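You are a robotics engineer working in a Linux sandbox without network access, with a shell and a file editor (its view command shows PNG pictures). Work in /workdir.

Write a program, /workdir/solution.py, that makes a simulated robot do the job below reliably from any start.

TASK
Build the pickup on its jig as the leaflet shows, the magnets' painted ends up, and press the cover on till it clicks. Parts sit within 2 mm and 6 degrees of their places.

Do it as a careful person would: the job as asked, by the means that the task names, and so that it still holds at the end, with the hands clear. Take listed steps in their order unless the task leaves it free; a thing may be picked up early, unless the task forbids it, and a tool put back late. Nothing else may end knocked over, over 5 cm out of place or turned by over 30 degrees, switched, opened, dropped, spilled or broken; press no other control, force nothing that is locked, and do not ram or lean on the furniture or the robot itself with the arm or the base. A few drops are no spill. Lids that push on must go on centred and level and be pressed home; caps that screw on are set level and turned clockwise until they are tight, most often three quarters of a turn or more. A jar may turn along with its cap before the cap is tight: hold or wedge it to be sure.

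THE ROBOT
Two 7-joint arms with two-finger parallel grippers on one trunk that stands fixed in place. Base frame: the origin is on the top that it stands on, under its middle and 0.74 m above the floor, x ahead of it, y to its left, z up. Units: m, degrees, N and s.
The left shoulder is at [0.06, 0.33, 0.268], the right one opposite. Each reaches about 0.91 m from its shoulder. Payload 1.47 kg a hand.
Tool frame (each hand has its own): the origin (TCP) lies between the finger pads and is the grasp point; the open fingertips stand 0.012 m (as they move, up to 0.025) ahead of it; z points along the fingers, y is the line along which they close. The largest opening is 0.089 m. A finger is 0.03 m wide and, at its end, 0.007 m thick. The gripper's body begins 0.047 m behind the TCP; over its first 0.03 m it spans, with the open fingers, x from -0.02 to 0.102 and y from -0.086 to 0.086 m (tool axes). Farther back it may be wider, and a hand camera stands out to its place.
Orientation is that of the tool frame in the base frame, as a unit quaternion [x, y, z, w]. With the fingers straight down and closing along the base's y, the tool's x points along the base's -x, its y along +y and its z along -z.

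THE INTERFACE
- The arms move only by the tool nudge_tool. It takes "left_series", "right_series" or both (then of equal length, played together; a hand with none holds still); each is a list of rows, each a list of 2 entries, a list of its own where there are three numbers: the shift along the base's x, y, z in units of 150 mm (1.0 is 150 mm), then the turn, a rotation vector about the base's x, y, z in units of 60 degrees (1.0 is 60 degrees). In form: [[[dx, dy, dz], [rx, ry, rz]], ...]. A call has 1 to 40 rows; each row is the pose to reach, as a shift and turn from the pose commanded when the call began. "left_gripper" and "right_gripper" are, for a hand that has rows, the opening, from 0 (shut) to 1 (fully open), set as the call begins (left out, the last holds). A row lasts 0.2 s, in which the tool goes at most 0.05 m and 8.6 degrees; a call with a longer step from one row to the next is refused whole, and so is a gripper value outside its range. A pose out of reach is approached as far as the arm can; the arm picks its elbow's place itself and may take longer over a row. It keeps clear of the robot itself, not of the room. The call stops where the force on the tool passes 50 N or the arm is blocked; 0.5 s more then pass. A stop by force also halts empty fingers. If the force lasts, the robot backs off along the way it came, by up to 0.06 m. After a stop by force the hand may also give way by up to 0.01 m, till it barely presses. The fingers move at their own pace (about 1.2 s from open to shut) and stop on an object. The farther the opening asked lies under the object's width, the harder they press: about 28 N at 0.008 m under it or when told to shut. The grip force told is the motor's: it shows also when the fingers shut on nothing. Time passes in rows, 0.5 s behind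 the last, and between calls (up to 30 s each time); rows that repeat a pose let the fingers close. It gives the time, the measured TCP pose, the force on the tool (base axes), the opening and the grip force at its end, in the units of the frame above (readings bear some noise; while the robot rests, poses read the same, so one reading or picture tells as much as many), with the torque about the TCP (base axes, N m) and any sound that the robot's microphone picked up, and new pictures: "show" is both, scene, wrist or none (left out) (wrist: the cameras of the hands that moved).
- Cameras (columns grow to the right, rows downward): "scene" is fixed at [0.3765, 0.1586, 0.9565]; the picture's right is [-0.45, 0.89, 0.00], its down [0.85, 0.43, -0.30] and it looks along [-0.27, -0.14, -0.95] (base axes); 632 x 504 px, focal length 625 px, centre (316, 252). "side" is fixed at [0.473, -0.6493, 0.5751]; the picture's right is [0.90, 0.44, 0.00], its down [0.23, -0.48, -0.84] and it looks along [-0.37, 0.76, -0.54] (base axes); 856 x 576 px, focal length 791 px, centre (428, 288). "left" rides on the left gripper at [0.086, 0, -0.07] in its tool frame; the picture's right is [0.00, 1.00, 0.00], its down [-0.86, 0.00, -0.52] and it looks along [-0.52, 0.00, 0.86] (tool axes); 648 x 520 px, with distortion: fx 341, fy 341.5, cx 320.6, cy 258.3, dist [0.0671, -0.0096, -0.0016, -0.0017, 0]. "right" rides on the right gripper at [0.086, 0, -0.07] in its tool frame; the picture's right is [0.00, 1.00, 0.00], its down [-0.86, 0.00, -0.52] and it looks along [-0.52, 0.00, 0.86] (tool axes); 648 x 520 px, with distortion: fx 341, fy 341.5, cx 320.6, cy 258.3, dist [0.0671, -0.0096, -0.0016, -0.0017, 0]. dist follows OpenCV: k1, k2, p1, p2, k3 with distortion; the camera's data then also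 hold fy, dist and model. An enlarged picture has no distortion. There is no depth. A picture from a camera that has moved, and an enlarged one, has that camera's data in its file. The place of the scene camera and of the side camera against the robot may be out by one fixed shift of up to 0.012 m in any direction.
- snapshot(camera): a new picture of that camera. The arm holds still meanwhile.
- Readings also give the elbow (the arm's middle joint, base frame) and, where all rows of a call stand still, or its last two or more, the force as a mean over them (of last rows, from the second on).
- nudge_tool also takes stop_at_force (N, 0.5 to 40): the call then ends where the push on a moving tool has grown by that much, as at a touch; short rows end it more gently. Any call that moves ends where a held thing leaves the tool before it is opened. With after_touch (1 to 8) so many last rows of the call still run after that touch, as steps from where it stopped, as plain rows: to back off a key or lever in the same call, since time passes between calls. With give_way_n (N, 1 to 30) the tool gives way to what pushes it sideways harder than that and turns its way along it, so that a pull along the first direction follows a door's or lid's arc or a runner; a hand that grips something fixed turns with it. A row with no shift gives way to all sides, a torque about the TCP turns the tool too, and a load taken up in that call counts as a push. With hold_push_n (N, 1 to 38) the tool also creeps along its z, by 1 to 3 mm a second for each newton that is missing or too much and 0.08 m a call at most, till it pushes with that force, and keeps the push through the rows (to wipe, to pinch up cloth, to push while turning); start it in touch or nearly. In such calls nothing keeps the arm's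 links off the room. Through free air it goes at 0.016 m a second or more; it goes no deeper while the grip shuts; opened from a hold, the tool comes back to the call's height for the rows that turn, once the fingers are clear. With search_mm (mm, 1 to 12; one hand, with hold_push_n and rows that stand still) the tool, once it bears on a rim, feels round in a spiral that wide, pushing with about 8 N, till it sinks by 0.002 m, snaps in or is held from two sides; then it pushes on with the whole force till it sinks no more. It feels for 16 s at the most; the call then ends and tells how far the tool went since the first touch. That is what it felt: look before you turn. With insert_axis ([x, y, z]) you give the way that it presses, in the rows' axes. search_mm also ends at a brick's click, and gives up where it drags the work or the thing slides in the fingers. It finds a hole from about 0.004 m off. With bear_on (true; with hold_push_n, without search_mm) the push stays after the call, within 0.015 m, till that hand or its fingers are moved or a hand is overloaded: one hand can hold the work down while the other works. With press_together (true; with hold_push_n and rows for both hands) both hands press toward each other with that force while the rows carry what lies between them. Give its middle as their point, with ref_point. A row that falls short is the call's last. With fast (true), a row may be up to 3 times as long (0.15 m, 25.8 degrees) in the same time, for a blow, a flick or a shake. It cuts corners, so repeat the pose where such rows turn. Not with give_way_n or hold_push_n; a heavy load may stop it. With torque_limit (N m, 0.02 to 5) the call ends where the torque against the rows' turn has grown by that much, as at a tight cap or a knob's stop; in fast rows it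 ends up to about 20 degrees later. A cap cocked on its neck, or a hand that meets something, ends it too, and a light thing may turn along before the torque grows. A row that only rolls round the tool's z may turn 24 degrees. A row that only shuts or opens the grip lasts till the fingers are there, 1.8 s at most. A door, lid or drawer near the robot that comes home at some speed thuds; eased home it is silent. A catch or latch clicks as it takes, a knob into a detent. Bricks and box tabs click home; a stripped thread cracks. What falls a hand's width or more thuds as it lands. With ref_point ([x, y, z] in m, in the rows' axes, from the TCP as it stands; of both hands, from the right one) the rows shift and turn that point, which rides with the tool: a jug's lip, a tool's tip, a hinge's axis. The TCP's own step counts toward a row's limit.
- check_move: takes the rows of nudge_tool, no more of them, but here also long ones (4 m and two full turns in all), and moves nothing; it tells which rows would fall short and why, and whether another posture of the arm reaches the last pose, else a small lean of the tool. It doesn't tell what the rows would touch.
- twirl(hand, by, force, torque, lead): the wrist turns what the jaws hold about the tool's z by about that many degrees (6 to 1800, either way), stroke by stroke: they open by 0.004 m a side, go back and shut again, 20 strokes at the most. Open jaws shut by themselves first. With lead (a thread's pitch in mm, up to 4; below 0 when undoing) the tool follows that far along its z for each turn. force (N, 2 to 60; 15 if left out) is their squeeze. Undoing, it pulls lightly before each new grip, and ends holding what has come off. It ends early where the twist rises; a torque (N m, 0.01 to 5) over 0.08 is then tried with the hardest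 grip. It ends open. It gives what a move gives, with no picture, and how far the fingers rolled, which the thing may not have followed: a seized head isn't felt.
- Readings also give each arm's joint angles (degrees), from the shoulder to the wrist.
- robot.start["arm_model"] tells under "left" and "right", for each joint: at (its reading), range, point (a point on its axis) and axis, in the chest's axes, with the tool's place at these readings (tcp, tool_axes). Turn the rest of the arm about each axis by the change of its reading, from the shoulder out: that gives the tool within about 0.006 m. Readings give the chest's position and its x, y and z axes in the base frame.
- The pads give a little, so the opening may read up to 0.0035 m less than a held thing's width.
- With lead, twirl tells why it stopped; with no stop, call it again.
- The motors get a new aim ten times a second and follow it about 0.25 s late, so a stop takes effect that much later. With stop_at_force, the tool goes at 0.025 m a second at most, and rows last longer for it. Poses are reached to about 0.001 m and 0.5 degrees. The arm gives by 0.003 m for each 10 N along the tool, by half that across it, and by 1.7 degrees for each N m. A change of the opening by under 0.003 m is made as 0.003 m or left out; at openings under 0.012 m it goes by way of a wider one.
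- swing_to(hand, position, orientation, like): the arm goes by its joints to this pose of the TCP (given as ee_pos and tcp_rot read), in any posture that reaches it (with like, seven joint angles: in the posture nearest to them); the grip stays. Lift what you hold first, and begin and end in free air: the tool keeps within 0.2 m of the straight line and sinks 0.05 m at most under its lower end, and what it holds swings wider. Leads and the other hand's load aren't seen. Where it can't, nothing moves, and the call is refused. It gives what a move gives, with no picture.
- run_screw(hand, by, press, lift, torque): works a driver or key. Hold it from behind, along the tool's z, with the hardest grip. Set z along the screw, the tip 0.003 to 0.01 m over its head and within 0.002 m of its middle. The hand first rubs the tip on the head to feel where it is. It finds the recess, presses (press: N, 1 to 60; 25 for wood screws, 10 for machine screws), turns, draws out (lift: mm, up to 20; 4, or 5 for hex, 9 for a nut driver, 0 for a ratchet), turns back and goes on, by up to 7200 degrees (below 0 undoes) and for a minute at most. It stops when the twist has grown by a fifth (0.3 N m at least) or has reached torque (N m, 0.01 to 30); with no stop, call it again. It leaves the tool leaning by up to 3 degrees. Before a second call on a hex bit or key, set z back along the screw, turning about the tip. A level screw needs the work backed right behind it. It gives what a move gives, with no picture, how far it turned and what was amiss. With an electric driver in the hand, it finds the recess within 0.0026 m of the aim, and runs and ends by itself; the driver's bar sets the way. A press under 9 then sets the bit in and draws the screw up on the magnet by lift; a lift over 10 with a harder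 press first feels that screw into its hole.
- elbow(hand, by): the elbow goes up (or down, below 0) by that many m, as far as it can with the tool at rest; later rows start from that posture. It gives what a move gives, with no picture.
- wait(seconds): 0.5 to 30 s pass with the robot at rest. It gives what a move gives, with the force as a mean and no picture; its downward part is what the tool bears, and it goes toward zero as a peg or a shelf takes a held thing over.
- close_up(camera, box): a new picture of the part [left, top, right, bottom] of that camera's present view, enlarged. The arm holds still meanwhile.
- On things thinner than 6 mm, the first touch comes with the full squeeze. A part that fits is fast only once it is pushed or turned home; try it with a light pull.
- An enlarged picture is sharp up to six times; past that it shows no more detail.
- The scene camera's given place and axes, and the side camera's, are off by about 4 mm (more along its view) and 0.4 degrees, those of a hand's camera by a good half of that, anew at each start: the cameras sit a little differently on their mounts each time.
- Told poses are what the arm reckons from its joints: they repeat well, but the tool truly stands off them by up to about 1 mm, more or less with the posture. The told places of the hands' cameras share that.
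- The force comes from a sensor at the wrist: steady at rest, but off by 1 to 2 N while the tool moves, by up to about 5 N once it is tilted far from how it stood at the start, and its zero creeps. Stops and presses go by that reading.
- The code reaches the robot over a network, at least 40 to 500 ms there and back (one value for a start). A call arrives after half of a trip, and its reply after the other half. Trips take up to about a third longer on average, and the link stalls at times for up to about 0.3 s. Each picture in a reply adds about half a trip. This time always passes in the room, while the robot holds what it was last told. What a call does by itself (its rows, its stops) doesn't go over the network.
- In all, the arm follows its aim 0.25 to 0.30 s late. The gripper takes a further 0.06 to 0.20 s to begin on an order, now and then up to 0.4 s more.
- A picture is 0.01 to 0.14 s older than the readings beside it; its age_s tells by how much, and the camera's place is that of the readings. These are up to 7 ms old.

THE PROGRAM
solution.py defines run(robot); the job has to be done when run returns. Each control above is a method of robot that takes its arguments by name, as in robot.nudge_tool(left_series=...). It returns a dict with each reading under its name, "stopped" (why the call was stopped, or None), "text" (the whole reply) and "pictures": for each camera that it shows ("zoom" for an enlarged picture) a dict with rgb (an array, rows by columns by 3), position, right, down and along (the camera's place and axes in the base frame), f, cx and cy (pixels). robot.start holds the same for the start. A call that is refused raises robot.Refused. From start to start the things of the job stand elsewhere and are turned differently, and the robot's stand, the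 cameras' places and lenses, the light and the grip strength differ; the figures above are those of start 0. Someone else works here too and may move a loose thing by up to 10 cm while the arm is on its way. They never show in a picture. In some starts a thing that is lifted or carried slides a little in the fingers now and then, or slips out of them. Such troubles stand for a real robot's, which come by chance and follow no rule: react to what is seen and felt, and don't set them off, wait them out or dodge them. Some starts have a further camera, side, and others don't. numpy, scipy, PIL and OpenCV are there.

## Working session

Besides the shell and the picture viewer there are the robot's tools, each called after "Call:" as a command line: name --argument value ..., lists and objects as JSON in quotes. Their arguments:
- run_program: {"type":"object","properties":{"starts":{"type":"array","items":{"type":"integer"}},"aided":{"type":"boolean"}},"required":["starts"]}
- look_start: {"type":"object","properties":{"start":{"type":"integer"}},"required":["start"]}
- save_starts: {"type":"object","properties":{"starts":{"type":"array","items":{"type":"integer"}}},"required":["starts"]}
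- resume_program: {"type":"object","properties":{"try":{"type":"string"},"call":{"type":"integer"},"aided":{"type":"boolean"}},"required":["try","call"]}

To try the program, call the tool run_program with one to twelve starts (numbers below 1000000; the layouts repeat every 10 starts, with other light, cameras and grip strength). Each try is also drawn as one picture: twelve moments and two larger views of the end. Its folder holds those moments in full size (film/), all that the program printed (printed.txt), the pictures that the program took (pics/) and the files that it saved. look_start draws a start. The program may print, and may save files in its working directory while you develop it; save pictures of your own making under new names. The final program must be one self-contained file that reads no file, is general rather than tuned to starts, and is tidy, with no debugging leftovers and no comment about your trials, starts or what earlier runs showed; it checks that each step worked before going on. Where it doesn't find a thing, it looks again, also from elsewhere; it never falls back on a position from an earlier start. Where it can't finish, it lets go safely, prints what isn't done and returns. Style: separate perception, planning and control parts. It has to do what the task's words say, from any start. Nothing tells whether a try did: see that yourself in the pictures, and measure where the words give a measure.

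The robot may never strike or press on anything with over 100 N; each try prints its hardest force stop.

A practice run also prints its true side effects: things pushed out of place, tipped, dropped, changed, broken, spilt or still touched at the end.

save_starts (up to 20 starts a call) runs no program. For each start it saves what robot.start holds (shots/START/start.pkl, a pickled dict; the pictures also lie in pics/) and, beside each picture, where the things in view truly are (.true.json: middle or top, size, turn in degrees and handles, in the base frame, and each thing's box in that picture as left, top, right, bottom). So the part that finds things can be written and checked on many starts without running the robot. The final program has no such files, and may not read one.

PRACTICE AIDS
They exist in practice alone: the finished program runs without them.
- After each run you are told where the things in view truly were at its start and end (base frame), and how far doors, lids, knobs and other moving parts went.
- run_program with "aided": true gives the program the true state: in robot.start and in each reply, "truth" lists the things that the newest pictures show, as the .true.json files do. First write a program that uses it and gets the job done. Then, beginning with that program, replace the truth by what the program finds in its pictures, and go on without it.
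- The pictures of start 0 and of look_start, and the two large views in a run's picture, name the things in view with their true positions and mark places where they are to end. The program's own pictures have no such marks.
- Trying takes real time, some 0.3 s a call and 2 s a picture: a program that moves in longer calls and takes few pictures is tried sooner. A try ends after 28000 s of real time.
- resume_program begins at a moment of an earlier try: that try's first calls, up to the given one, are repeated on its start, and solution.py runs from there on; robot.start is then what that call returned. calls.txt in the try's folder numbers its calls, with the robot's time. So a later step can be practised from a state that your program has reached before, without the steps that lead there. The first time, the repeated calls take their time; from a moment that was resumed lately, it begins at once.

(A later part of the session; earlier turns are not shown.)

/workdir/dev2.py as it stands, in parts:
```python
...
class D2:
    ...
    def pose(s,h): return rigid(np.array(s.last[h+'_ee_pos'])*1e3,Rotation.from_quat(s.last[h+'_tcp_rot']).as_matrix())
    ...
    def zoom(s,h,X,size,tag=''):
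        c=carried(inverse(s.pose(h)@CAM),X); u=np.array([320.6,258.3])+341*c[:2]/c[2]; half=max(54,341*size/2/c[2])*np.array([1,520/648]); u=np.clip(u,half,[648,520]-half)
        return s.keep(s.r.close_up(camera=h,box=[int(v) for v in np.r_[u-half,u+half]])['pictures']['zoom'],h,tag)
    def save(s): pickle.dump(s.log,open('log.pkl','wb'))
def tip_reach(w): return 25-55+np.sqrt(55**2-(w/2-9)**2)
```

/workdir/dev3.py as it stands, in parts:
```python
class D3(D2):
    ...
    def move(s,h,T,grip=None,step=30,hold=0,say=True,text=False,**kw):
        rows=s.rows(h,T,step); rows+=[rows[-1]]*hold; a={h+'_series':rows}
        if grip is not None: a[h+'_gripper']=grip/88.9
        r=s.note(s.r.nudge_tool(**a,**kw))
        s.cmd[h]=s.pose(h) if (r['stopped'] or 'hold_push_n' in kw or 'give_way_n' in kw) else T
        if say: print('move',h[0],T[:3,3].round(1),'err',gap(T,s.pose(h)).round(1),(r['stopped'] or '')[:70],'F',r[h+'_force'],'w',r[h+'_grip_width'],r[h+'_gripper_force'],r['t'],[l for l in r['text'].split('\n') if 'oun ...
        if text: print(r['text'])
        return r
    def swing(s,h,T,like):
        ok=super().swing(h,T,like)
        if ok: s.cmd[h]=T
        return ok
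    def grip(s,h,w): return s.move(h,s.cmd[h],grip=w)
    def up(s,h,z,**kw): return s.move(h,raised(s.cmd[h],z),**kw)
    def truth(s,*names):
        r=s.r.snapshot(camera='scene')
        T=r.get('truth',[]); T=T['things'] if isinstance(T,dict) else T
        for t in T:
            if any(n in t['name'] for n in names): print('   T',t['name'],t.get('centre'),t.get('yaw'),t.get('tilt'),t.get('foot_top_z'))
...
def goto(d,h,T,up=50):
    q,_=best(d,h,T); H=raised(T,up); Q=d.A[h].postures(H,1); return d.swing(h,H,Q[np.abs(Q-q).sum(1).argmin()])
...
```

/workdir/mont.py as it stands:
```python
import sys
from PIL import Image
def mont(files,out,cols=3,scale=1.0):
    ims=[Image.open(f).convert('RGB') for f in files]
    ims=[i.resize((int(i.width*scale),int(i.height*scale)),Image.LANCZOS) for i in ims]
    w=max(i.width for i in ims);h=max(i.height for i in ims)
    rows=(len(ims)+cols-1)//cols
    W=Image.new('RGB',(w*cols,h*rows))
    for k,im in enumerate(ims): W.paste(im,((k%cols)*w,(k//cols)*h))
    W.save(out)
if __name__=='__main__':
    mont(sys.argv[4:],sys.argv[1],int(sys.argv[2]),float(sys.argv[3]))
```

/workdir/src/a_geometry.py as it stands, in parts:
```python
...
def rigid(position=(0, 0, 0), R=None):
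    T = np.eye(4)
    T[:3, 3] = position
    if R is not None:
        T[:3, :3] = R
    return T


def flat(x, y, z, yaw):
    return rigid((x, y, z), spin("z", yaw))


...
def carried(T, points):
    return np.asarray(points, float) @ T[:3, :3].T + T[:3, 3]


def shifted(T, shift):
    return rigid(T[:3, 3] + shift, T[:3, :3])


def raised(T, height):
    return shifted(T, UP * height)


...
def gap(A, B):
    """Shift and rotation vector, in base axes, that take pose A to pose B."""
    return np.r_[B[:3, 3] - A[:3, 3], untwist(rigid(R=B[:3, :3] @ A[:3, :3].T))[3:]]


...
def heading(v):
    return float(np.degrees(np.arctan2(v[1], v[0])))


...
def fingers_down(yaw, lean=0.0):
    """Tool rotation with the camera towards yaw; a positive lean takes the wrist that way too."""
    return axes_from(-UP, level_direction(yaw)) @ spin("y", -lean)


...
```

View /workdir/pics/a.png

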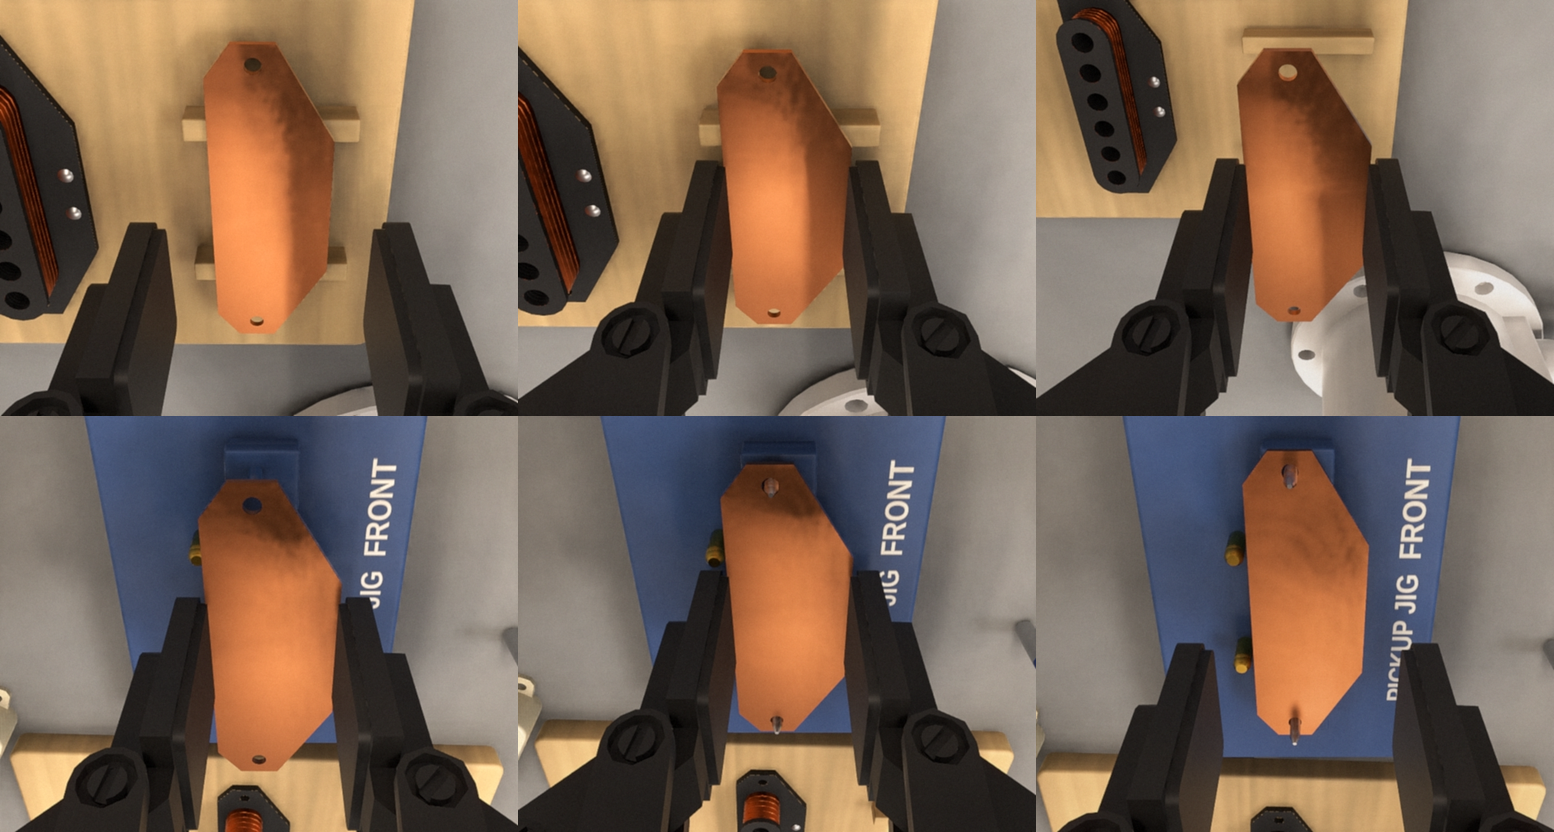

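```bash
cd /workdir; cat >> dev3.py <<'E'
def find(d,name):
    T=d.r.snapshot(camera='scene')['truth']; T=T['things'] if isinstance(T,dict) else T
    return [t for t in T if name in t['name']]
E
cat > exp7.py <<'E'
def run(robot):
    d=D3(robot)
    h='right'; J=flat(167.05,29.9,0,-90)
    def tool(P,y,tipz,w):
        p=carried(P,(0,y,0)); return rigid((p[0],p[1],tipz+tip_reach(w)),fingers_down(heading(P[:3,0])))
    t=find(d,'bobbin')[0]; print(t); P=flat(*np.array(t['centre'])*1e3,t['yaw'])
    G=tool(P,4.1,14,16); d.move(h,raised(G,30),grip=30); d.zoom(h,P[:3,3],130,'bpre')
    d.move(h,G,step=10); d.grip(h,0); d.zoom(h,P[:3,3],130,'bheld'); d.up(h,50)
    G=tool(J,0,33.5,16); goto(d,h,G,30); d.move(h,raised(G,12)); d.zoom(h,(167,30,45),130,'bover')
    d.move(h,raised(G,-2),step=2,stop_at_force=5); d.zoom(h,(167,30,35),130,'bdown')
    d.grip(h,26); d.up(h,30); d.zoom(h,(167,30,35),130,'bplaced'); d.truth('plate','bobbin')
    G=rigid((223,-130,15+tip_reach(5)),fingers_down(90)); goto(d,h,G,40); d.move(h,raised(G,15),grip=14); d.zoom(h,(223,-130,15),45,'mpre')
    d.move(h,G,step=10); d.grip(h,0); d.zoom(h,(223,-130,15),45,'mheld'); d.up(h,50)
    p=carried(J,(5.21,0,43.5+15+tip_reach(5))); G=rigid(p,fingers_down(90)); goto(d,h,G,20); d.move(h,raised(G,2)); d.zoom(h,(167,25,50),45,'mover'); d.zoom(h,(167,30,45),120,'mover2')
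    d.move(h,raised(G,-6),step=1,stop_at_force=3); d.zoom(h,(167,25,50),45,'mdown')
    d.save()
E
cat src/a_geometry.py src/d_arm.py dev2.py dev3.py exp7.py > solution.py
```

```text
(no output)
```

Call:
resume_program --try "009_start14" --call 23 --aided true

```text
start 14: the program ran to its end; ended at 66 s after 29 calls; force stops 0; side effects: pu pole2 is still touched; picture: runs/010_start14/film.png
truly, at the start (base frame, m): copper base plate middle [0.108, 0.179, 0.018], turned -92.0 degrees; wound bobbin middle [0.172, 0.177, 0.017], turned -92.0 degrees; blue-tipped pole magnet middle [0.082, 0.063, 0.01], turned 96.0 degrees; blue-tipped pole magnet middle [0.177, -0.192, 0.02], turned 90.0 degrees; red-tipped pole magnet middle [0.223, -0.13, 0.011], turned 86.0 degrees; red-tipped pole magnet middle [0.142, -0.16, 0.011], turned -116.0 degrees; blue-tipped pole magnet middle [0.212, -0.185, 0.01], turned 80.0 degrees; blue-tipped pole magnet middle [0.22, -0.225, 0.01], turned -120.0 degrees; pickup cover middle [0.284, 0.126, 0.007], turned -119.0 degrees; pickup leaflet middle [0.483, 0.055, 0.133], turned -94.0 degrees; magnet rack middle [0.177, -0.18, 0.009], turned -90.0 degrees; pickup parts board middle [0.171, 0.177, 0.009], turned -92.0 degrees; pickup jig middle [0.167, 0.03, 0.019], turned -90.0 degrees; yellow patch lead middle [0.403, -0.516, 0.003]; blue patch lead middle [0.321, -0.516, 0.003]
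truly, at the end (base frame, m): copper base plate middle [0.163, 0.03, 0.028], turned -90.0 degrees; wound bobbin middle [0.163, 0.03, 0.036], turned -90.0 degrees; blue-tipped pole magnet middle [0.082, 0.063, 0.01], turned 96.0 degrees; blue-tipped pole magnet middle [0.177, -0.192, 0.02], turned 90.0 degrees; red-tipped pole magnet middle [0.168, 0.025, 0.048], turned 86.0 degrees; red-tipped pole magnet middle [0.142, -0.16, 0.011], turned -116.0 degrees; blue-tipped pole magnet middle [0.212, -0.185, 0.01], turned 80.0 degrees; blue-tipped pole magnet middle [0.22, -0.225, 0.01], turned -120.0 degrees; pickup cover middle [0.284, 0.126, 0.007], turned -119.0 degrees; pickup jig middle [0.167, 0.03, 0.019], turned -90.0 degrees; pickup parts board middle [0.171, 0.177, 0.009], turned -92.0 degrees; magnet rack middle [0.177, -0.18, 0.009], turned -90.0 degrees; pickup leaflet middle [0.483, 0.055, 0.133], turned -94.0 degrees
re': [0.219, 0.186, 0.017], 'size': [0.088, 0.03, 0.015], 'yaw': -86.0, 'tilt': 0, 'foot_top_z': [0.009, 0.024]}
move r [223.1 186.3  69. ] err [-0.5 -0.2 -0.4 -0.1  0.1 -0.3]  F [0.3, -0.3, -0.3] w 0.03 0.1 30.8 [] {}
move r [223.1 186.3  39. ] err [-0.6 -0.4 -0.6 -0.1  0.1 -0.3]  F [-0.1, -0.1, -0.1] w 0.03 0.0 32.8 [] {}
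move r [223.1 186.3  39. ] err [-0.3 -0.4 -0.3 -0.1  0.1 -0.4]  F [-0.2, -0.2, 0.0] w 0.0158 28.1 34.5 [] {}
move r [223.1 186.3  89. ] err [ 0.9 -0.2 -1.1 -0.1  0.1 -0.4]  F [0.2, 0.1, -0.5] w 0.0158 28.5 37.1 [] {}
  best right [ -16.   46.   88.  143.  -61.   55. -153.] 33.0 22.0
swing right [167.05  29.9   88.49] err [ 0.05 -0.3  -0.79  0.08 -0.08  0.16] None [ -20.   46.   95.  143.  -57.   59. -155.] [ -20.   47.   95.  143.  -58.   59. -155.] 39.1 3.3
move r [167.   29.9  70.5] err [-0.1  0.5  0.7  0.1 -0.1  0.2]  F [-0.2, -0.3, -0.3] w 0.0158 28.0 41.0 [] {}
move r [167.   29.9  56.5] err [-0.2  0.5  2.3  0.1 -0.1  0.2] stopped in row 7 (right hand): the force on the tool changed by as muc F [0.5, -0.4, 0.4] w 0.0158 27.8 44.1 [] {}
move r [166.8  30.4  58.8] err [0. 0. 0. 0. 0. 0.]  F [0.3, -0.2, 0.0] w 0.0261 0.2 46.2 [] {}
move r [166.8  30.4  88.8] err [ 0.3 -0.5 -0.3  0.2  0.   0. ]  F [0.1, -0.5, -0.6] w 0.0261 0.0 47.3 [] {}
   T copper base plate [0.163, 0.03, 0.028] -90.0 0 [0.028, 0.029]
   T wound bobbin [0.163, 0.031, 0.037] -90.0 0 [0.029, 0.044]
  best right [ -20.   61.   91.  152.  106.  -65. -141.] 94.0 29.0
swing right [ 223.   -130.     79.61] err [ 0.4   0.3   0.29 -0.08 -0.24 -0.16] None [ -23.   60.   99.  150.  113.  -69. -145.] [ -23.   59.   99.  150.  114.  -68. -145.] 52.8 4.4
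move r [ 223.  -130.    54.6] err [ 0.1  0.7  0.2 -0.1  0.2 -0.2]  F [0.3, -0.5, -0.3] w 0.0139 0.1 54.4 [] {}
move r [ 223.  -130.    39.6] err [-0.1  0.5 -0.1 -0.2  0.3 -0.2]  F [-0.1, -0.2, -0.1] w 0.0139 0.0 56.2 [] {}
move r [ 223.  -130.    39.6] err [ 0.   0.5  0.1 -0.1  0.2 -0.2]  F [-0.1, -0.1, 0.0] w 0.0063 27.7 57.9 [] {}
move r [ 223.  -130.    89.6] err [ 0.1  0.  -0.   0.1  0.1 -0.2]  F [0.0, -0.1, -0.3] w 0.0063 27.3 59.7 [] {}
  best right [ 60.  -4.  13. 148.   2.  36. -18.] 42.0 33.0
REFUSED right [167.05  24.69 103.11] [ 58.  -7.  15. 147.   3.  40. -19.] it found no way there; nothing moved 1.6
move r [167.   24.7  85.1] err [-0.2  0.9 -0.   0.2 -0.  -0.2]  F [-0.1, -0.1, -0.5] w 0.0063 27.1 62.2 [] {}
move r [167.   24.7  77.1] err [ 0.6  0.4 -0.4  0.2 -0.  -0.2]  F [0.1, -0.1, -0.2] w 0.0063 27.1 65.7 [] {}
```

```bash
cd /workdir; R=runs/010_start14/pics; ls $R | grep zoom.png | tr '\n' ' '; python3 mont.py pics/a.png 3 0.8 $(ls $R/*zoom.png | tail -9 | sed -n '1p;3,5p;6p;9p'); tail -4 runs/010_start14/calls.txt
```

```text
032_zoom.png 036_zoom.png 041_zoom.png 043_zoom.png 047_zoom.png 052_zoom.png 055_zoom.png 060_zoom.png 061_zoom.png 064_zoom.png 48 62.5 s close_up
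49 63.0 s close_up
50 65.7 s nudge_tool
51 66.0 s close_up
```

View /workdir/pics/a.png

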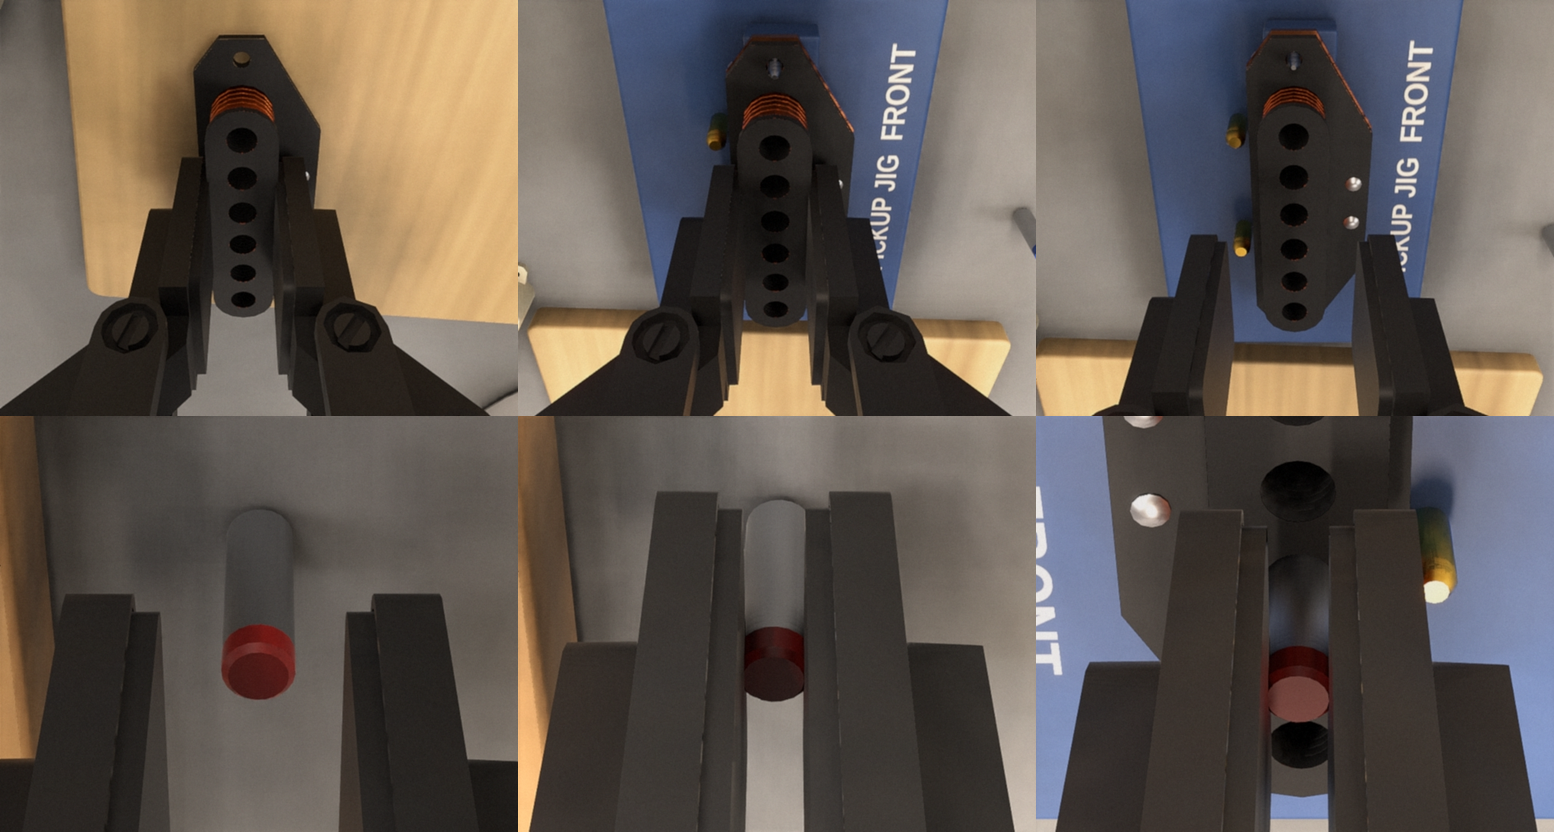

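```bash
cd /workdir; cat > exp8.py <<'E'
def run(robot):
    d=D3(robot); h='right'; J=flat(167.05,29.9,0,-90)
    p=carried(J,(5.21,0,43.5+15+tip_reach(5))); G=rigid(p,fingers_down(90)); d.cmd[h]=raised(G,-6)
    for off in [(.7,0),(1.1,0),(1.5,0),(-.7,0),(-1.1,0),(-1.5,0),(0,.7),(0,1.1),(0,1.5),(0,-.7),(0,-1.1),(0,-1.5)]:
        d.move(h,raised(d.cmd[h],G[2,3]+4-d.cmd[h][2,3]),say=False)
        d.move(h,shifted(G,(*off,2)),say=False); e=gap(G,d.pose(h))[:3]
        r=d.move(h,shifted(G,(*off,-4)),step=2,stop_at_force=3,say=False); print(off,e.round(1),gap(G,d.pose(h))[:3].round(1),bool(r['stopped']),r['right_force'],r['right_grip_width'])
    d.move(h,raised(d.cmd[h],G[2,3]+4-d.cmd[h][2,3]),say=False)
    d.move(h,shifted(G,(1.2,1.2,2)),say=False); d.move(h,shifted(G,(1.2,1.2,-3)),step=2,stop_at_force=3)
    r=d.move(h,d.cmd[h],hold=2,hold_push_n=8,search_mm=3); print(r['text'].split('\n')[-1]); print(gap(G,d.pose(h)))
    d.truth('red'); d.move(h,raised(d.cmd[h],G[2,3]-4-d.cmd[h][2,3])); d.truth('red')
    d.grip(h,12); d.up(h,20); d.truth('red'); d.zoom(h,(167,25,50),45,'mrel')
    d.save()
E
cat src/a_geometry.py src/d_arm.py dev2.py dev3.py exp8.py > solution.py
```

```text
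(no output)
```

Call:
resume_program --try "010_start14" --call 50 --aided true

```text
start 14: the program ran to its end; ended at 126 s after 47 calls; force stops 0; side effects: none; picture: runs/011_start14/film.png
truly, at the start (base frame, m): copper base plate middle [0.108, 0.179, 0.018], turned -92.0 degrees; wound bobbin middle [0.172, 0.177, 0.017], turned -92.0 degrees; blue-tipped pole magnet middle [0.082, 0.063, 0.01], turned 96.0 degrees; blue-tipped pole magnet middle [0.177, -0.192, 0.02], turned 90.0 degrees; red-tipped pole magnet middle [0.223, -0.13, 0.011], turned 86.0 degrees; red-tipped pole magnet middle [0.142, -0.16, 0.011], turned -116.0 degrees; blue-tipped pole magnet middle [0.212, -0.185, 0.01], turned 80.0 degrees; blue-tipped pole magnet middle [0.22, -0.225, 0.01], turned -120.0 degrees; pickup cover middle [0.284, 0.126, 0.007], turned -119.0 degrees; pickup leaflet middle [0.483, 0.055, 0.133], turned -94.0 degrees; magnet rack middle [0.177, -0.18, 0.009], turned -90.0 degrees; pickup parts board middle [0.171, 0.177, 0.009], turned -92.0 degrees; pickup jig middle [0.167, 0.03, 0.019], turned -90.0 degrees; yellow patch lead middle [0.403, -0.516, 0.003]; blue patch lead middle [0.321, -0.516, 0.003]
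truly, at the end (base frame, m): copper base plate middle [0.163, 0.03, 0.028], turned -90.0 degrees; wound bobbin middle [0.163, 0.03, 0.037], turned -90.0 degrees; blue-tipped pole magnet middle [0.082, 0.063, 0.01], turned 96.0 degrees; blue-tipped pole magnet middle [0.177, -0.192, 0.02], turned 90.0 degrees; red-tipped pole magnet middle [0.167, 0.025, 0.04], turned 73.0 degrees; blue-tipped pole magnet middle [0.212, -0.185, 0.01], turned 80.0 degrees; blue-tipped pole magnet middle [0.22, -0.225, 0.01], turned -120.0 degrees; pickup cover middle [0.284, 0.126, 0.007], turned -119.0 degrees; pickup jig middle [0.167, 0.03, 0.019], turned -90.0 degrees; pickup parts board middle [0.171, 0.177, 0.009], turned -92.0 degrees; magnet rack middle [0.177, -0.18, 0.009], turned -90.0 degrees; pickup leaflet middle [0.483, 0.055, 0.133], turned -94.0 degrees
(0.7, 0) [1.  0.3 2.1] [1.1 0.4 0.2] True [0.1, -0.2, -0.2] 0.0063
(1.1, 0) [1.5 0.1 1.9] [ 0.9 -0.1 -3.9] False [-1.0, -0.9, -0.4] 0.0063
(1.5, 0) [1.1 0.  1.4] [ 0.9  0.  -4.1] False [0.2, -0.1, -0.2] 0.0063
(-0.7, 0) [-0.8  0.1  2. ] [-0.4  0.2 -0.8] True [0.2, -0.3, -0.1] 0.0063
(-1.1, 0) [-1.7 -1.   2.4] [-1.1 -0.5 -0.2] True [-0.2, -0.2, -0.1] 0.0063
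(-1.5, 0) [-2.2  0.5  1.9] [-1.6  0.8 -0.2] True [0.8, -0.7, 1.0] 0.0063
(0, 0.7) [-0.6  0.2  1.9] [-0.8  0.3 -3.6] False [0.0, -0.2, -0.2] 0.0063
(0, 1.1) [-0.7  0.9  2.2] [-0.6  0.6 -3.7] False [0.0, -0.3, -0.3] 0.0063
(0, 1.5) [-0.4  1.2  1.8] [-0.5  1.2 -3.3] False [-0.1, 0.0, -0.3] 0.0063
(0, -0.7) [-0.5 -1.1  2. ] [-0.6 -0.8  0.4] True [0.1, -0.3, 0.2] 0.0063
(0, -1.1) [ 0.3 -1.3  1.9] [ 0.6 -1.5  0.5] True [0.4, -0.6, 0.2] 0.0063
(0, -1.5) [-0.7 -1.7  1.6] [-0.2 -1.5  0.2] True [0.1, -0.7, 0.4] 0.0063
move r [168.2  25.9  80.1] err [-0.4 -0.1  2.   0.2 -0.  -0.2] stopped in row 3 (right hand): the force on the tool changed by as muc F [0.2, -0.3, -0.4] w 0.0063 27.5 113.2 [] {}
move r [167.8  25.8  82.1] err [ -0.2  -1.8 -13.1   0.8   0.2   0.8] stopped in row 3 (right hand): it sank and bears again, or is held fro F [-0.3, 0.7, 0.4] w 0.0063 26.7 120.4 [] {}
stopped in row 3 (right hand): it sank and bears again, or is held from two sides; the commanded pose is now the measured one
[  0.55  -0.69 -14.11   0.97   0.16   0.65]
move r [167.6  24.   79.1] err [-0.2 -0.3 -0.5 -0.   0.2  0. ]  F [-0.1, -0.3, -0.5] w 0.0063 27.2 122.0 [] {}
   T red-tipped pole magnet [0.167, 0.024, 0.05] 85.0 1 [0.039, 0.061]
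move r [167.6  24.   79.1] err [-0.2  0.  -0.6 -0.   0.2  0. ]  F [-0.1, -0.5, -0.4] w 0.0119 0.0 123.8 [] {}
move r [167.6  24.   99.1] err [-0.3 -0.1 -0.2  0.   0.   0. ]  F [0.0, -0.4, -0.3] w 0.0119 0.0 125.0 [] {}
   T red-tipped pole magnet [0.167, 0.025, 0.04] 73.0 0 [0.029, 0.051]
```

```bash
cd /workdir; head -12 runs/011_start14/printed.txt
```

```text
(0.7, 0) [1.  0.3 2.1] [1.1 0.4 0.2] True [0.1, -0.2, -0.2] 0.0063
(1.1, 0) [1.5 0.1 1.9] [ 0.9 -0.1 -3.9] False [-1.0, -0.9, -0.4] 0.0063
(1.5, 0) [1.1 0.  1.4] [ 0.9  0.  -4.1] False [0.2, -0.1, -0.2] 0.0063
(-0.7, 0) [-0.8  0.1  2. ] [-0.4  0.2 -0.8] True [0.2, -0.3, -0.1] 0.0063
(-1.1, 0) [-1.7 -1.   2.4] [-1.1 -0.5 -0.2] True [-0.2, -0.2, -0.1] 0.0063
(-1.5, 0) [-2.2  0.5  1.9] [-1.6  0.8 -0.2] True [0.8, -0.7, 1.0] 0.0063
(0, 0.7) [-0.6  0.2  1.9] [-0.8  0.3 -3.6] False [0.0, -0.2, -0.2] 0.0063
(0, 1.1) [-0.7  0.9  2.2] [-0.6  0.6 -3.7] False [0.0, -0.3, -0.3] 0.0063
(0, 1.5) [-0.4  1.2  1.8] [-0.5  1.2 -3.3] False [-0.1, 0.0, -0.3] 0.0063
(0, -0.7) [-0.5 -1.1  2. ] [-0.6 -0.8  0.4] True [0.1, -0.3, 0.2] 0.0063
(0, -1.1) [ 0.3 -1.3  1.9] [ 0.6 -1.5  0.5] True [0.4, -0.6, 0.2] 0.0063
(0, -1.5) [-0.7 -1.7  1.6] [-0.2 -1.5  0.2] True [0.1, -0.7, 0.4] 0.0063
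```

```bash
cd /workdir; tail -2 runs/011_start14/calls.txt; cat > exp9.py <<'E'
def tail(r): print('   >>',[l for l in r['text'].split('\n') if not l.startswith(('left','right','chest','t:'))], [k for k in r if not k.startswith(('left','right','chest'))])
def run(robot):
    d=D3(robot); h='right'
    d.up(h,40)
    G=rigid((284.28,125.74,5+tip_reach(20)),fingers_down(60.69))
    d.move(h,raised(G,80),grip=32); d.move(h,raised(G,25)); d.zoom(h,(284,126,10),130,'cpre'); d.move(h,G,step=10); d.grip(h,0); d.zoom(h,(284,126,10),130,'cheld'); d.up(h,80)
    G=rigid((167.05,29.9,36+tip_reach(20)),fingers_down(90))
    d.move(h,raised(G,45)); d.move(h,raised(G,23)); d.zoom(h,(167,30,55),130,'cover')
    tail(d.move(h,raised(G,-2),step=2,stop_at_force=3)); d.truth('cover'); d.zoom(h,(167,30,45),130,'cdown')
    for f in (6,10,15,20,28):
        tail(d.move(h,raised(d.cmd[h],-8),step=1,stop_at_force=f)); d.truth('cover')
    d.grip(h,30); d.up(h,25); d.truth('cover'); d.zoom(h,(167,30,45),130,'cplaced')
    d.save()
E
cat src/a_geometry.py src/d_arm.py dev2.py dev3.py exp9.py > solution.py
```

```text
96 125.4 s snapshot
97 125.9 s close_up
```

Call:
resume_program --try "011_start14" --call 95 --aided true

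```text
start 14: the program ran to its end; ended at 160 s after 28 calls; force stops 0; side effects: none; picture: runs/012_start14/film.png
truly, at the start (base frame, m): copper base plate middle [0.108, 0.179, 0.018], turned -92.0 degrees; wound bobbin middle [0.172, 0.177, 0.017], turned -92.0 degrees; blue-tipped pole magnet middle [0.082, 0.063, 0.01], turned 96.0 degrees; blue-tipped pole magnet middle [0.177, -0.192, 0.02], turned 90.0 degrees; red-tipped pole magnet middle [0.223, -0.13, 0.011], turned 86.0 degrees; red-tipped pole magnet middle [0.142, -0.16, 0.011], turned -116.0 degrees; blue-tipped pole magnet middle [0.212, -0.185, 0.01], turned 80.0 degrees; blue-tipped pole magnet middle [0.22, -0.225, 0.01], turned -120.0 degrees; pickup cover middle [0.284, 0.126, 0.007], turned -119.0 degrees; pickup leaflet middle [0.483, 0.055, 0.133], turned -94.0 degrees; magnet rack middle [0.177, -0.18, 0.009], turned -90.0 degrees; pickup parts board middle [0.171, 0.177, 0.009], turned -92.0 degrees; pickup jig middle [0.167, 0.03, 0.019], turned -90.0 degrees; yellow patch lead middle [0.403, -0.516, 0.003]; blue patch lead middle [0.321, -0.516, 0.003]
truly, at the end (base frame, m): copper base plate middle [0.163, 0.03, 0.028], turned -90.0 degrees; wound bobbin middle [0.162, 0.03, 0.037], turned -90.0 degrees; blue-tipped pole magnet middle [0.082, 0.063, 0.01], turned 96.0 degrees; blue-tipped pole magnet middle [0.177, -0.192, 0.02], turned 90.0 degrees; red-tipped pole magnet middle [0.167, 0.025, 0.04], turned 73.0 degrees; red-tipped pole magnet middle [0.142, -0.16, 0.011], turned -116.0 degrees; blue-tipped pole magnet middle [0.212, -0.185, 0.01], turned 80.0 degrees; blue-tipped pole magnet middle [0.22, -0.225, 0.01], turned -120.0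 degrees; pickup cover middle [0.281, 0.129, 0.007], turned -118.0 degrees; pickup jig middle [0.167, 0.03, 0.019], turned -90.0 degrees; pickup parts board middle [0.169, 0.178, 0.009], turned -92.0 degrees; magnet rack middle [0.177, -0.18, 0.009], turned -90.0 degrees; pickup leaflet middle [0.483, 0.055, 0.133], turned -94.0 degrees
}
   >> ["stopped in row 7 (right hand): the force on the tool changed by as much as was asked; the commanded pose now lies on the row's line, as far along as the tool got"] ['stopped', 'text', 't', 'stopped in row 7 (right hand)', 'truth', 'pictures']
   T pickup cover [0.281, 0.129, 0.007] -118.0 0 [0.0, 0.014]
move r [166.8  30.4  66.6] err [0.  0.2 8.  0.  0.  0. ] stopped in row 5 (right hand): the force on the tool changed by as muc F [0.1, -0.4, 0.6] w 0.0 22.0 143.8 [] {}
   >> ["stopped in row 5 (right hand): the force on the tool changed by as much as was asked; the commanded pose now lies on the row's line, as far along as the tool got"] ['stopped', 'text', 't', 'stopped in row 5 (right hand)', 'truth', 'pictures']
   T pickup cover [0.281, 0.129, 0.007] -118.0 0 [0.0, 0.014]
move r [166.8  30.6  66.6] err [ 0.  -0.2  8.   0.   0.   0. ] stopped in row 7 (right hand): the force on the tool changed by as muc F [0.0, -0.7, 0.7] w 0.0 21.2 146.5 [] {}
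   >> ["stopped in row 7 (right hand): the force on the tool changed by as much as was asked; the commanded pose now lies on the row's line, as far along as the tool got"] ['stopped', 'text', 't', 'stopped in row 7 (right hand)', 'truth', 'pictures']
   T pickup cover [0.281, 0.129, 0.007] -118.0 0 [0.0, 0.014]
move r [166.8  30.4  66.6] err [ 0.   0.6  8.1  0.   0.  -0.1] stopped in row 8 (right hand): the force on the tool changed by as muc F [0.2, -0.4, 0.9] w 0.0 22.0 149.5 [] {}
   >> ["stopped in row 8 (right hand): the force on the tool changed by as much as was asked; the commanded pose now lies on the row's line, as far along as the tool got"] ['stopped', 'text', 't', 'stopped in row 8 (right hand)', 'truth', 'pictures']
   T pickup cover [0.281, 0.129, 0.007] -118.0 0 [0.0, 0.014]
move r [166.8  31.   66.7] err [ 0.   0.2  7.7  0.1 -0.2  0.1]  F [0.7, -2.0, 18.2] w 0.0 22.2 152.5 [] {}
   >> [] ['stopped', 'text', 't', 'truth', 'pictures']
   T pickup cover [0.281, 0.129, 0.007] -118.0 0 [0.0, 0.014]
move r [166.8  31.   58.7] err [ 0.1  1.6 15.5 -0.  -0.5  0.1]  F [1.1, -4.1, 36.2] w 0.0 22.2 155.4 [] {}
   >> [] ['stopped', 'text', 't', 'truth', 'pictures']
   T pickup cover [0.281, 0.129, 0.007] -118.0 0 [0.0, 0.014]
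move r [166.8  31.   58.7] err [ 0.1  1.6 15.4 -0.  -0.5  0.2]  F [0.1, -0.2, 0.1] w 0.03 0.0 157.9 [] {}
move r [166.8  31.   83.7] err [ 0.5 -1.1  0.1  0.1 -0.1  0.2]  F [-0.1, -0.4, -0.2] w 0.03 0.0 159.0 [] {}
   T pickup cover [0.281, 0.129, 0.007] -118.0 0 [0.0, 0.014]
```

```bash
cd /workdir; cut -c1-330 runs/012_start14/printed.txt | head -20
```

```text
move r [167.6  23.8 138.8] err [ 0.  -0.8  0.5  0.   0.   0. ]  F [-0.4, -0.1, -0.3] w 0.0119 0.1 126.3 [] {}
move r [284.3 125.7 110. ] err [-14.6 -12.9   3.3  -0.    0.3   3.5]  F [0.0, -0.3, -0.4] w 0.032 0.0 128.4 [] {}
move r [284.3 125.7  55. ] err [-14.9 -12.6   3.   -0.1   0.1   3.6]  F [0.1, -0.1, -0.1] w 0.032 0.1 129.7 [] {}
move r [284.3 125.7  30. ] err [-14.6 -12.7   6.6   0.2  -0.    3.5]  F [-0.2, -1.7, 5.6] w 0.0323 0.4 131.7 [] {}
move r [284.3 125.7  30. ] err [-13.9 -11.8   8.3   0.3  -0.2   3.5]  F [0.9, 0.6, 8.6] w 0.0 21.7 133.6 [] {}
move r [284.3 125.7 110. ] err [-14.4 -13.2 -21.2   0.3  -0.2   3.5] stopped in row 3 (right hand): the held thing left the tool; the comma F [-0.1, 0.3, 0.1] w 0.0 21.2 135.3 [] {}
move r [167.   29.9 106. ] err [ 0.2 -0.7  0.4  0.1 -0.2  0. ]  F [0.0, 0.1, -0.2] w 0.0 21.0 137.2 [] {}
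move r [167.   29.9  84. ] err [-0.2 -0.2 -0.6 -0.1 -0.1  0. ]  F [-0.1, -0.6, -0.4] w 0.0 20.9 138.2 [] {}
move r [167.   29.9  59. ] err [-0.2  0.5 15.6 -0.1 -0.1  0. ] stopped in row 7 (right hand): the force on the tool changed by as muc F [-0.2, -0.2, 0.4] w 0.0 22.0 141.0 [] {}
   >> ["stopped in row 7 (right hand): the force on the tool changed by as much as was asked; the commanded pose now lies on the row's line, as far along as the tool got"] ['stopped', 'text', 't', 'stopped in row 7 (right hand)', 'truth', 'pictures']
   T pickup cover [0.281, 0.129, 0.007] -118.0 0 [0.0, 0.014]
move r [166.8  30.4  66.6] err [0.  0.2 8.  0.  0.  0. ] stopped in row 5 (right hand): the force on the tool changed by as muc F [0.1, -0.4, 0.6] w 0.0 22.0 143.8 [] {}
   >> ["stopped in row 5 (right hand): the force on the tool changed by as much as was asked; the commanded pose now lies on the row's line, as far along as the tool got"] ['stopped', 'text', 't', 'stopped in row 5 (right hand)', 'truth', 'pictures']
   T pickup cover [0.281, 0.129, 0.007] -118.0 0 [0.0, 0.014]
move r [166.8  30.6  66.6] err [ 0.  -0.2  8.   0.   0.   0. ] stopped in row 7 (right hand): the force on the tool changed by as muc F [0.0, -0.7, 0.7] w 0.0 21.2 146.5 [] {}
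   >> ["stopped in row 7 (right hand): the force on the tool changed by as much as was asked; the commanded pose now lies on the row's line, as far along as the tool got"] ['stopped', 'text', 't', 'stopped in row 7 (right hand)', 'truth', 'pictures']
   T pickup cover [0.281, 0.129, 0.007] -118.0 0 [0.0, 0.014]
move r [166.8  30.4  66.6] err [ 0.   0.6  8.1  0.   0.  -0.1] stopped in row 8 (right hand): the force on the tool changed by as muc F [0.2, -0.4, 0.9] w 0.0 22.0 149.5 [] {}
   >> ["stopped in row 8 (right hand): the force on the tool changed by as much as was asked; the commanded pose now lies on the row's line, as far along as the tool got"] ['stopped', 'text', 't', 'stopped in row 8 (right hand)', 'truth', 'pictures']
   T pickup cover [0.281, 0.129, 0.007] -118.0 0 [0.0, 0.014]
```

```bash
cd /workdir; python3 - <<'E'
s=open('dev3.py').read()
s=s.replace("        if text: print(r['text'])\n","""        if text: print(r['text'])
        if not kw and not r['stopped'] and np.linalg.norm(gap(T,s.pose(h))[:3])>2.5 and np.linalg.norm(r[h+'_force'])<3:
            print('SHORT',[l for l in r['text'].split('\\n') if not l.startswith(('left','chest','t:'))]); s.cmd[h]=s.pose(h); return s.move(h,T,step=step,say=say)
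""")
open('dev3.py','w').write(s)
s=open('exp9.py').read()
s=s.replace(", [k for k in r if not k.startswith(('left','right','chest'))]","")
open('exp9.py','w').write(s)
E
cat src/a_geometry.py src/d_arm.py dev2.py dev3.py exp9.py > solution.py
```

```text
(no output)
```

Call:
resume_program --try "011_start14" --call 95 --aided true

```text
start 14: the program crashed; ended at 1193 s after 988 calls; force stops 0; side effects: none; picture: runs/013_start14/film.png
truly, at the start (base frame, m): copper base plate middle [0.108, 0.179, 0.018], turned -92.0 degrees; wound bobbin middle [0.172, 0.177, 0.017], turned -92.0 degrees; blue-tipped pole magnet middle [0.082, 0.063, 0.01], turned 96.0 degrees; blue-tipped pole magnet middle [0.177, -0.192, 0.02], turned 90.0 degrees; red-tipped pole magnet middle [0.223, -0.13, 0.011], turned 86.0 degrees; red-tipped pole magnet middle [0.142, -0.16, 0.011], turned -116.0 degrees; blue-tipped pole magnet middle [0.212, -0.185, 0.01], turned 80.0 degrees; blue-tipped pole magnet middle [0.22, -0.225, 0.01], turned -120.0 degrees; pickup cover middle [0.284, 0.126, 0.007], turned -119.0 degrees; pickup leaflet middle [0.483, 0.055, 0.133], turned -94.0 degrees; magnet rack middle [0.177, -0.18, 0.009], turned -90.0 degrees; pickup parts board middle [0.171, 0.177, 0.009], turned -92.0 degrees; pickup jig middle [0.167, 0.03, 0.019], turned -90.0 degrees; yellow patch lead middle [0.403, -0.516, 0.003]; blue patch lead middle [0.321, -0.516, 0.003]
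truly, at the end (base frame, m): copper base plate middle [0.163, 0.03, 0.028], turned -90.0 degrees; wound bobbin middle [0.163, 0.03, 0.037], turned -90.0 degrees; blue-tipped pole magnet middle [0.082, 0.063, 0.01], turned 96.0 degrees; blue-tipped pole magnet middle [0.177, -0.192, 0.02], turned 90.0 degrees; red-tipped pole magnet middle [0.167, 0.025, 0.04], turned 73.0 degrees; red-tipped pole magnet middle [0.142, -0.16, 0.011], turned -116.0 degrees; blue-tipped pole magnet middle [0.212, -0.185, 0.01], turned 80.0 degrees; blue-tipped pole magnet middle [0.22, -0.225, 0.01], turned -120.0 degrees; pickup cover middle [0.284, 0.126, 0.007], turned -119.0 degrees; pickup parts board middle [0.171, 0.177, 0.009], turned -92.0 degrees; pickup jig middle [0.167, 0.03, 0.019], turned -90.0 degrees; pickup leaflet middle [0.483, 0.055, 0.133], turned -94.0 degrees; magnet rack middle [0.177, -0.18, 0.009], turned -90.0 degrees
) if 'ound' in k})
            ~~~~~^^^^^^^^^^^^^^^^^^^^^^^^^^^^^^^^^^^^^^^^^^^^^^^^^^^^^^^^^^^^^^^^^^^^^^^^^^^^^^^^^^^^^^^^^^^^^^^^^^^^^^^^^^^^^^^^^^^^^^^^^^^^^^^^^^^^^^^^^^^^^^^^^^^^^^^^^^^^^^^^^^^^^^^^^^^^^^^^^^^^^^^^^^^^^^^^^^^^^^^^^^^^^^^^^^^^^^^^^^^^^^^^^^^^^^^^^^^^^^^^^^^^^^^^^^^^^^^^^^^^^^^^^^
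    return array2string(a, max_line_width, precision, suppress_small, ' ', "")
    return _array2string(a, options, separator, prefix)
    return f(self, *args, **kwargs)
    format_function = _get_format_function(data, **options)
    return formatdict['float']()
           ~~~~~~~~~~~~~~~~~~~^^
    'float': lambda: FloatingFormat(
                     ~~~~~~~~~~~~~~^
        data, precision, floatmode, suppress, sign, legacy=legacy),
        ^^^^^^^^^^^^^^^^^^^^^^^^^^^^^^^^^^^^^^^^^^^^^^^^^^^^^^^^^^
    self.fillFormat(data)
    ~~~~~~~~~~~~~~~^^^^^^
    max_val = np.max(abs_non_zero)
    return _wrapreduction(a, np.maximum, 'max', axis, None, out,
                          keepdims=keepdims, initial=initial, where=where)
RecursionError: maximum recursion depth exceeded
```

```bash
cd /workdir; cut -c1-600 runs/013_start14/printed.txt | head -11; R=runs/013_start14/pics; python3 mont.py pics/a.png 3 0.8 $(ls $R/*zoom.png | tail -5)
```

```text
move r [167.6  23.8 138.8] err [-0.1 -0.6  0.4  0.   0.   0. ]  F [-0.3, -0.1, -0.3] w 0.0119 0.1 126.3 [] {}
move r [284.3 125.7 110. ] err [-14.8 -13.1   3.5  -0.1   0.4   3.9]  F [0.0, -0.3, -0.5] w 0.032 0.0 128.4 [] {}
SHORT ['right_ee_pos: [0.2695, 0.1126, 0.1135]', 'right_tcp_rot: [0.845, 0.534, -0.003, -0.001]', 'right_force: [0.0, -0.3, -0.5]', 'right_ft_torque: [0.04, 0.0, 0.01]', 'right_grip_width: 0.032', 'right_gripper_force: 0.0', 'right_joint angles: [26.6, 64.7, 76.8, 84.7, 117.1, -80.5, -138.6]', 'right_elbow: [0.2791, -0.163, 0.3821]', 'right hand out of reach, approached as far as the arm can: row 6 (row 6: the arm would meet the other arm; short by 0.02 m and 4.0 degrees)', "right joints allow a turn about the tool's z of: [10.0, -40.0]"]
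move r [284.3 125.7 110. ] err [-15.  -13.3   3.7  -0.    0.3   3.9]  F [0.1, -0.3, -0.6] w 0.032 0.1 129.5 [] {}
SHORT ['right_ee_pos: [0.2693, 0.1124, 0.1137]', 'right_tcp_rot: [0.845, 0.534, -0.002, -0.001]', 'right_force: [0.1, -0.3, -0.6]', 'right_ft_torque: [0.04, 0.0, 0.0]', 'right_grip_width: 0.032', 'right_gripper_force: 0.1', 'right_joint angles: [26.5, 64.6, 76.9, 84.9, 117.1, -80.4, -138.6]', 'right_elbow: [0.2789, -0.1642, 0.3828]', 'right hand out of reach, approached as far as the arm can: row 1 (row 1: the arm would meet the other arm; short by 0.02 m and 4.0 degrees)', "right joints allow a turn about the tool's z of: [10.0, -40.0]"]
move r [284.3 125.7 110. ] err [-15.  -13.3   3.6  -0.    0.3   3.9]  F [0.1, -0.3, -0.5] w 0.032 0.0 130.6 [] {}
SHORT ['right_ee_pos: [0.2693, 0.1124, 0.1136]', 'right_tcp_rot: [0.845, 0.534, -0.002, -0.001]', 'right_force: [0.1, -0.3, -0.5]', 'right_ft_torque: [0.04, 0.01, 0.01]', 'right_grip_width: 0.032', 'right_gripper_force: 0.0', 'right_joint angles: [26.5, 64.6, 76.9, 84.9, 117.1, -80.4, -138.6]', 'right_elbow: [0.2789, -0.1642, 0.3828]', 'right hand out of reach, approached as far as the arm can: row 1 (row 1: the arm would meet the other arm; short by 0.02 m and 4.0 degrees)', "right joints allow a turn about the tool's z of: [10.0, -40.0]"]
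move r [284.3 125.7 110. ] err [-15.  -13.3   3.7  -0.    0.3   3.9]  F [0.0, -0.2, -0.5] w 0.032 0.0 131.7 [] {}
SHORT ['right_ee_pos: [0.2693, 0.1124, 0.1137]', 'right_tcp_rot: [0.845, 0.534, -0.002, -0.001]', 'right_force: [0.0, -0.2, -0.5]', 'right_ft_torque: [0.04, 0.0, 0.0]', 'right_grip_width: 0.032', 'right_gripper_force: 0.0', 'right_joint angles: [26.5, 64.6, 76.9, 84.9, 117.1, -80.4, -138.6]', 'right_elbow: [0.2789, -0.1642, 0.3828]', 'right hand out of reach, approached as far as the arm can: row 1 (row 1: the arm would meet the other arm; short by 0.02 m and 4.0 degrees)', "right joints allow a turn about the tool's z of: [10.0, -40.0]"]
move r [284.3 125.7 110. ] err [-15.  -13.3   3.7  -0.    0.3   3.9]  F [0.2, -0.2, -0.4] w 0.032 0.0 132.7 [] {}
SHORT ['right_ee_pos: [0.2693, 0.1124, 0.1137]', 'right_tcp_rot: [0.845, 0.534, -0.002, -0.001]', 'right_force: [0.2, -0.2, -0.4]', 'right_ft_torque: [0.03, 0.02, 0.0]', 'right_grip_width: 0.032', 'right_gripper_force: 0.0', 'right_joint angles: [26.5, 64.6, 76.9, 84.9, 117.1, -80.4, -138.6]', 'right_elbow: [0.2789, -0.1642, 0.3828]', 'right hand out of reach, approached as far as the arm can: row 1 (row 1: the arm would meet the other arm; short by 0.02 m and 4.0 degrees)', "right joints allow a turn about the tool's z of: [10.0, -40.0]"]ls: cannot access 'runs/013_start14/pics/*zoom.png': No such file or directory
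Traceback (most recent call last):
  File "/workdir/mont.py", line 12, in <module>
    mont(sys.argv[4:],sys.argv[1],int(sys.argv[2]),float(sys.argv[3]))
    ~~~~^^^^^^^^^^^^^^^^^^^^^^^^^^^^^^^^^^^^^^^^^^^^^^^^^^^^^^^^^^^^^^
  File "/workdir/mont.py", line 6, in mont
    w=max(i.width for i in ims);h=max(i.height for i in ims)
ValueError: max() iterable argument is empty
```

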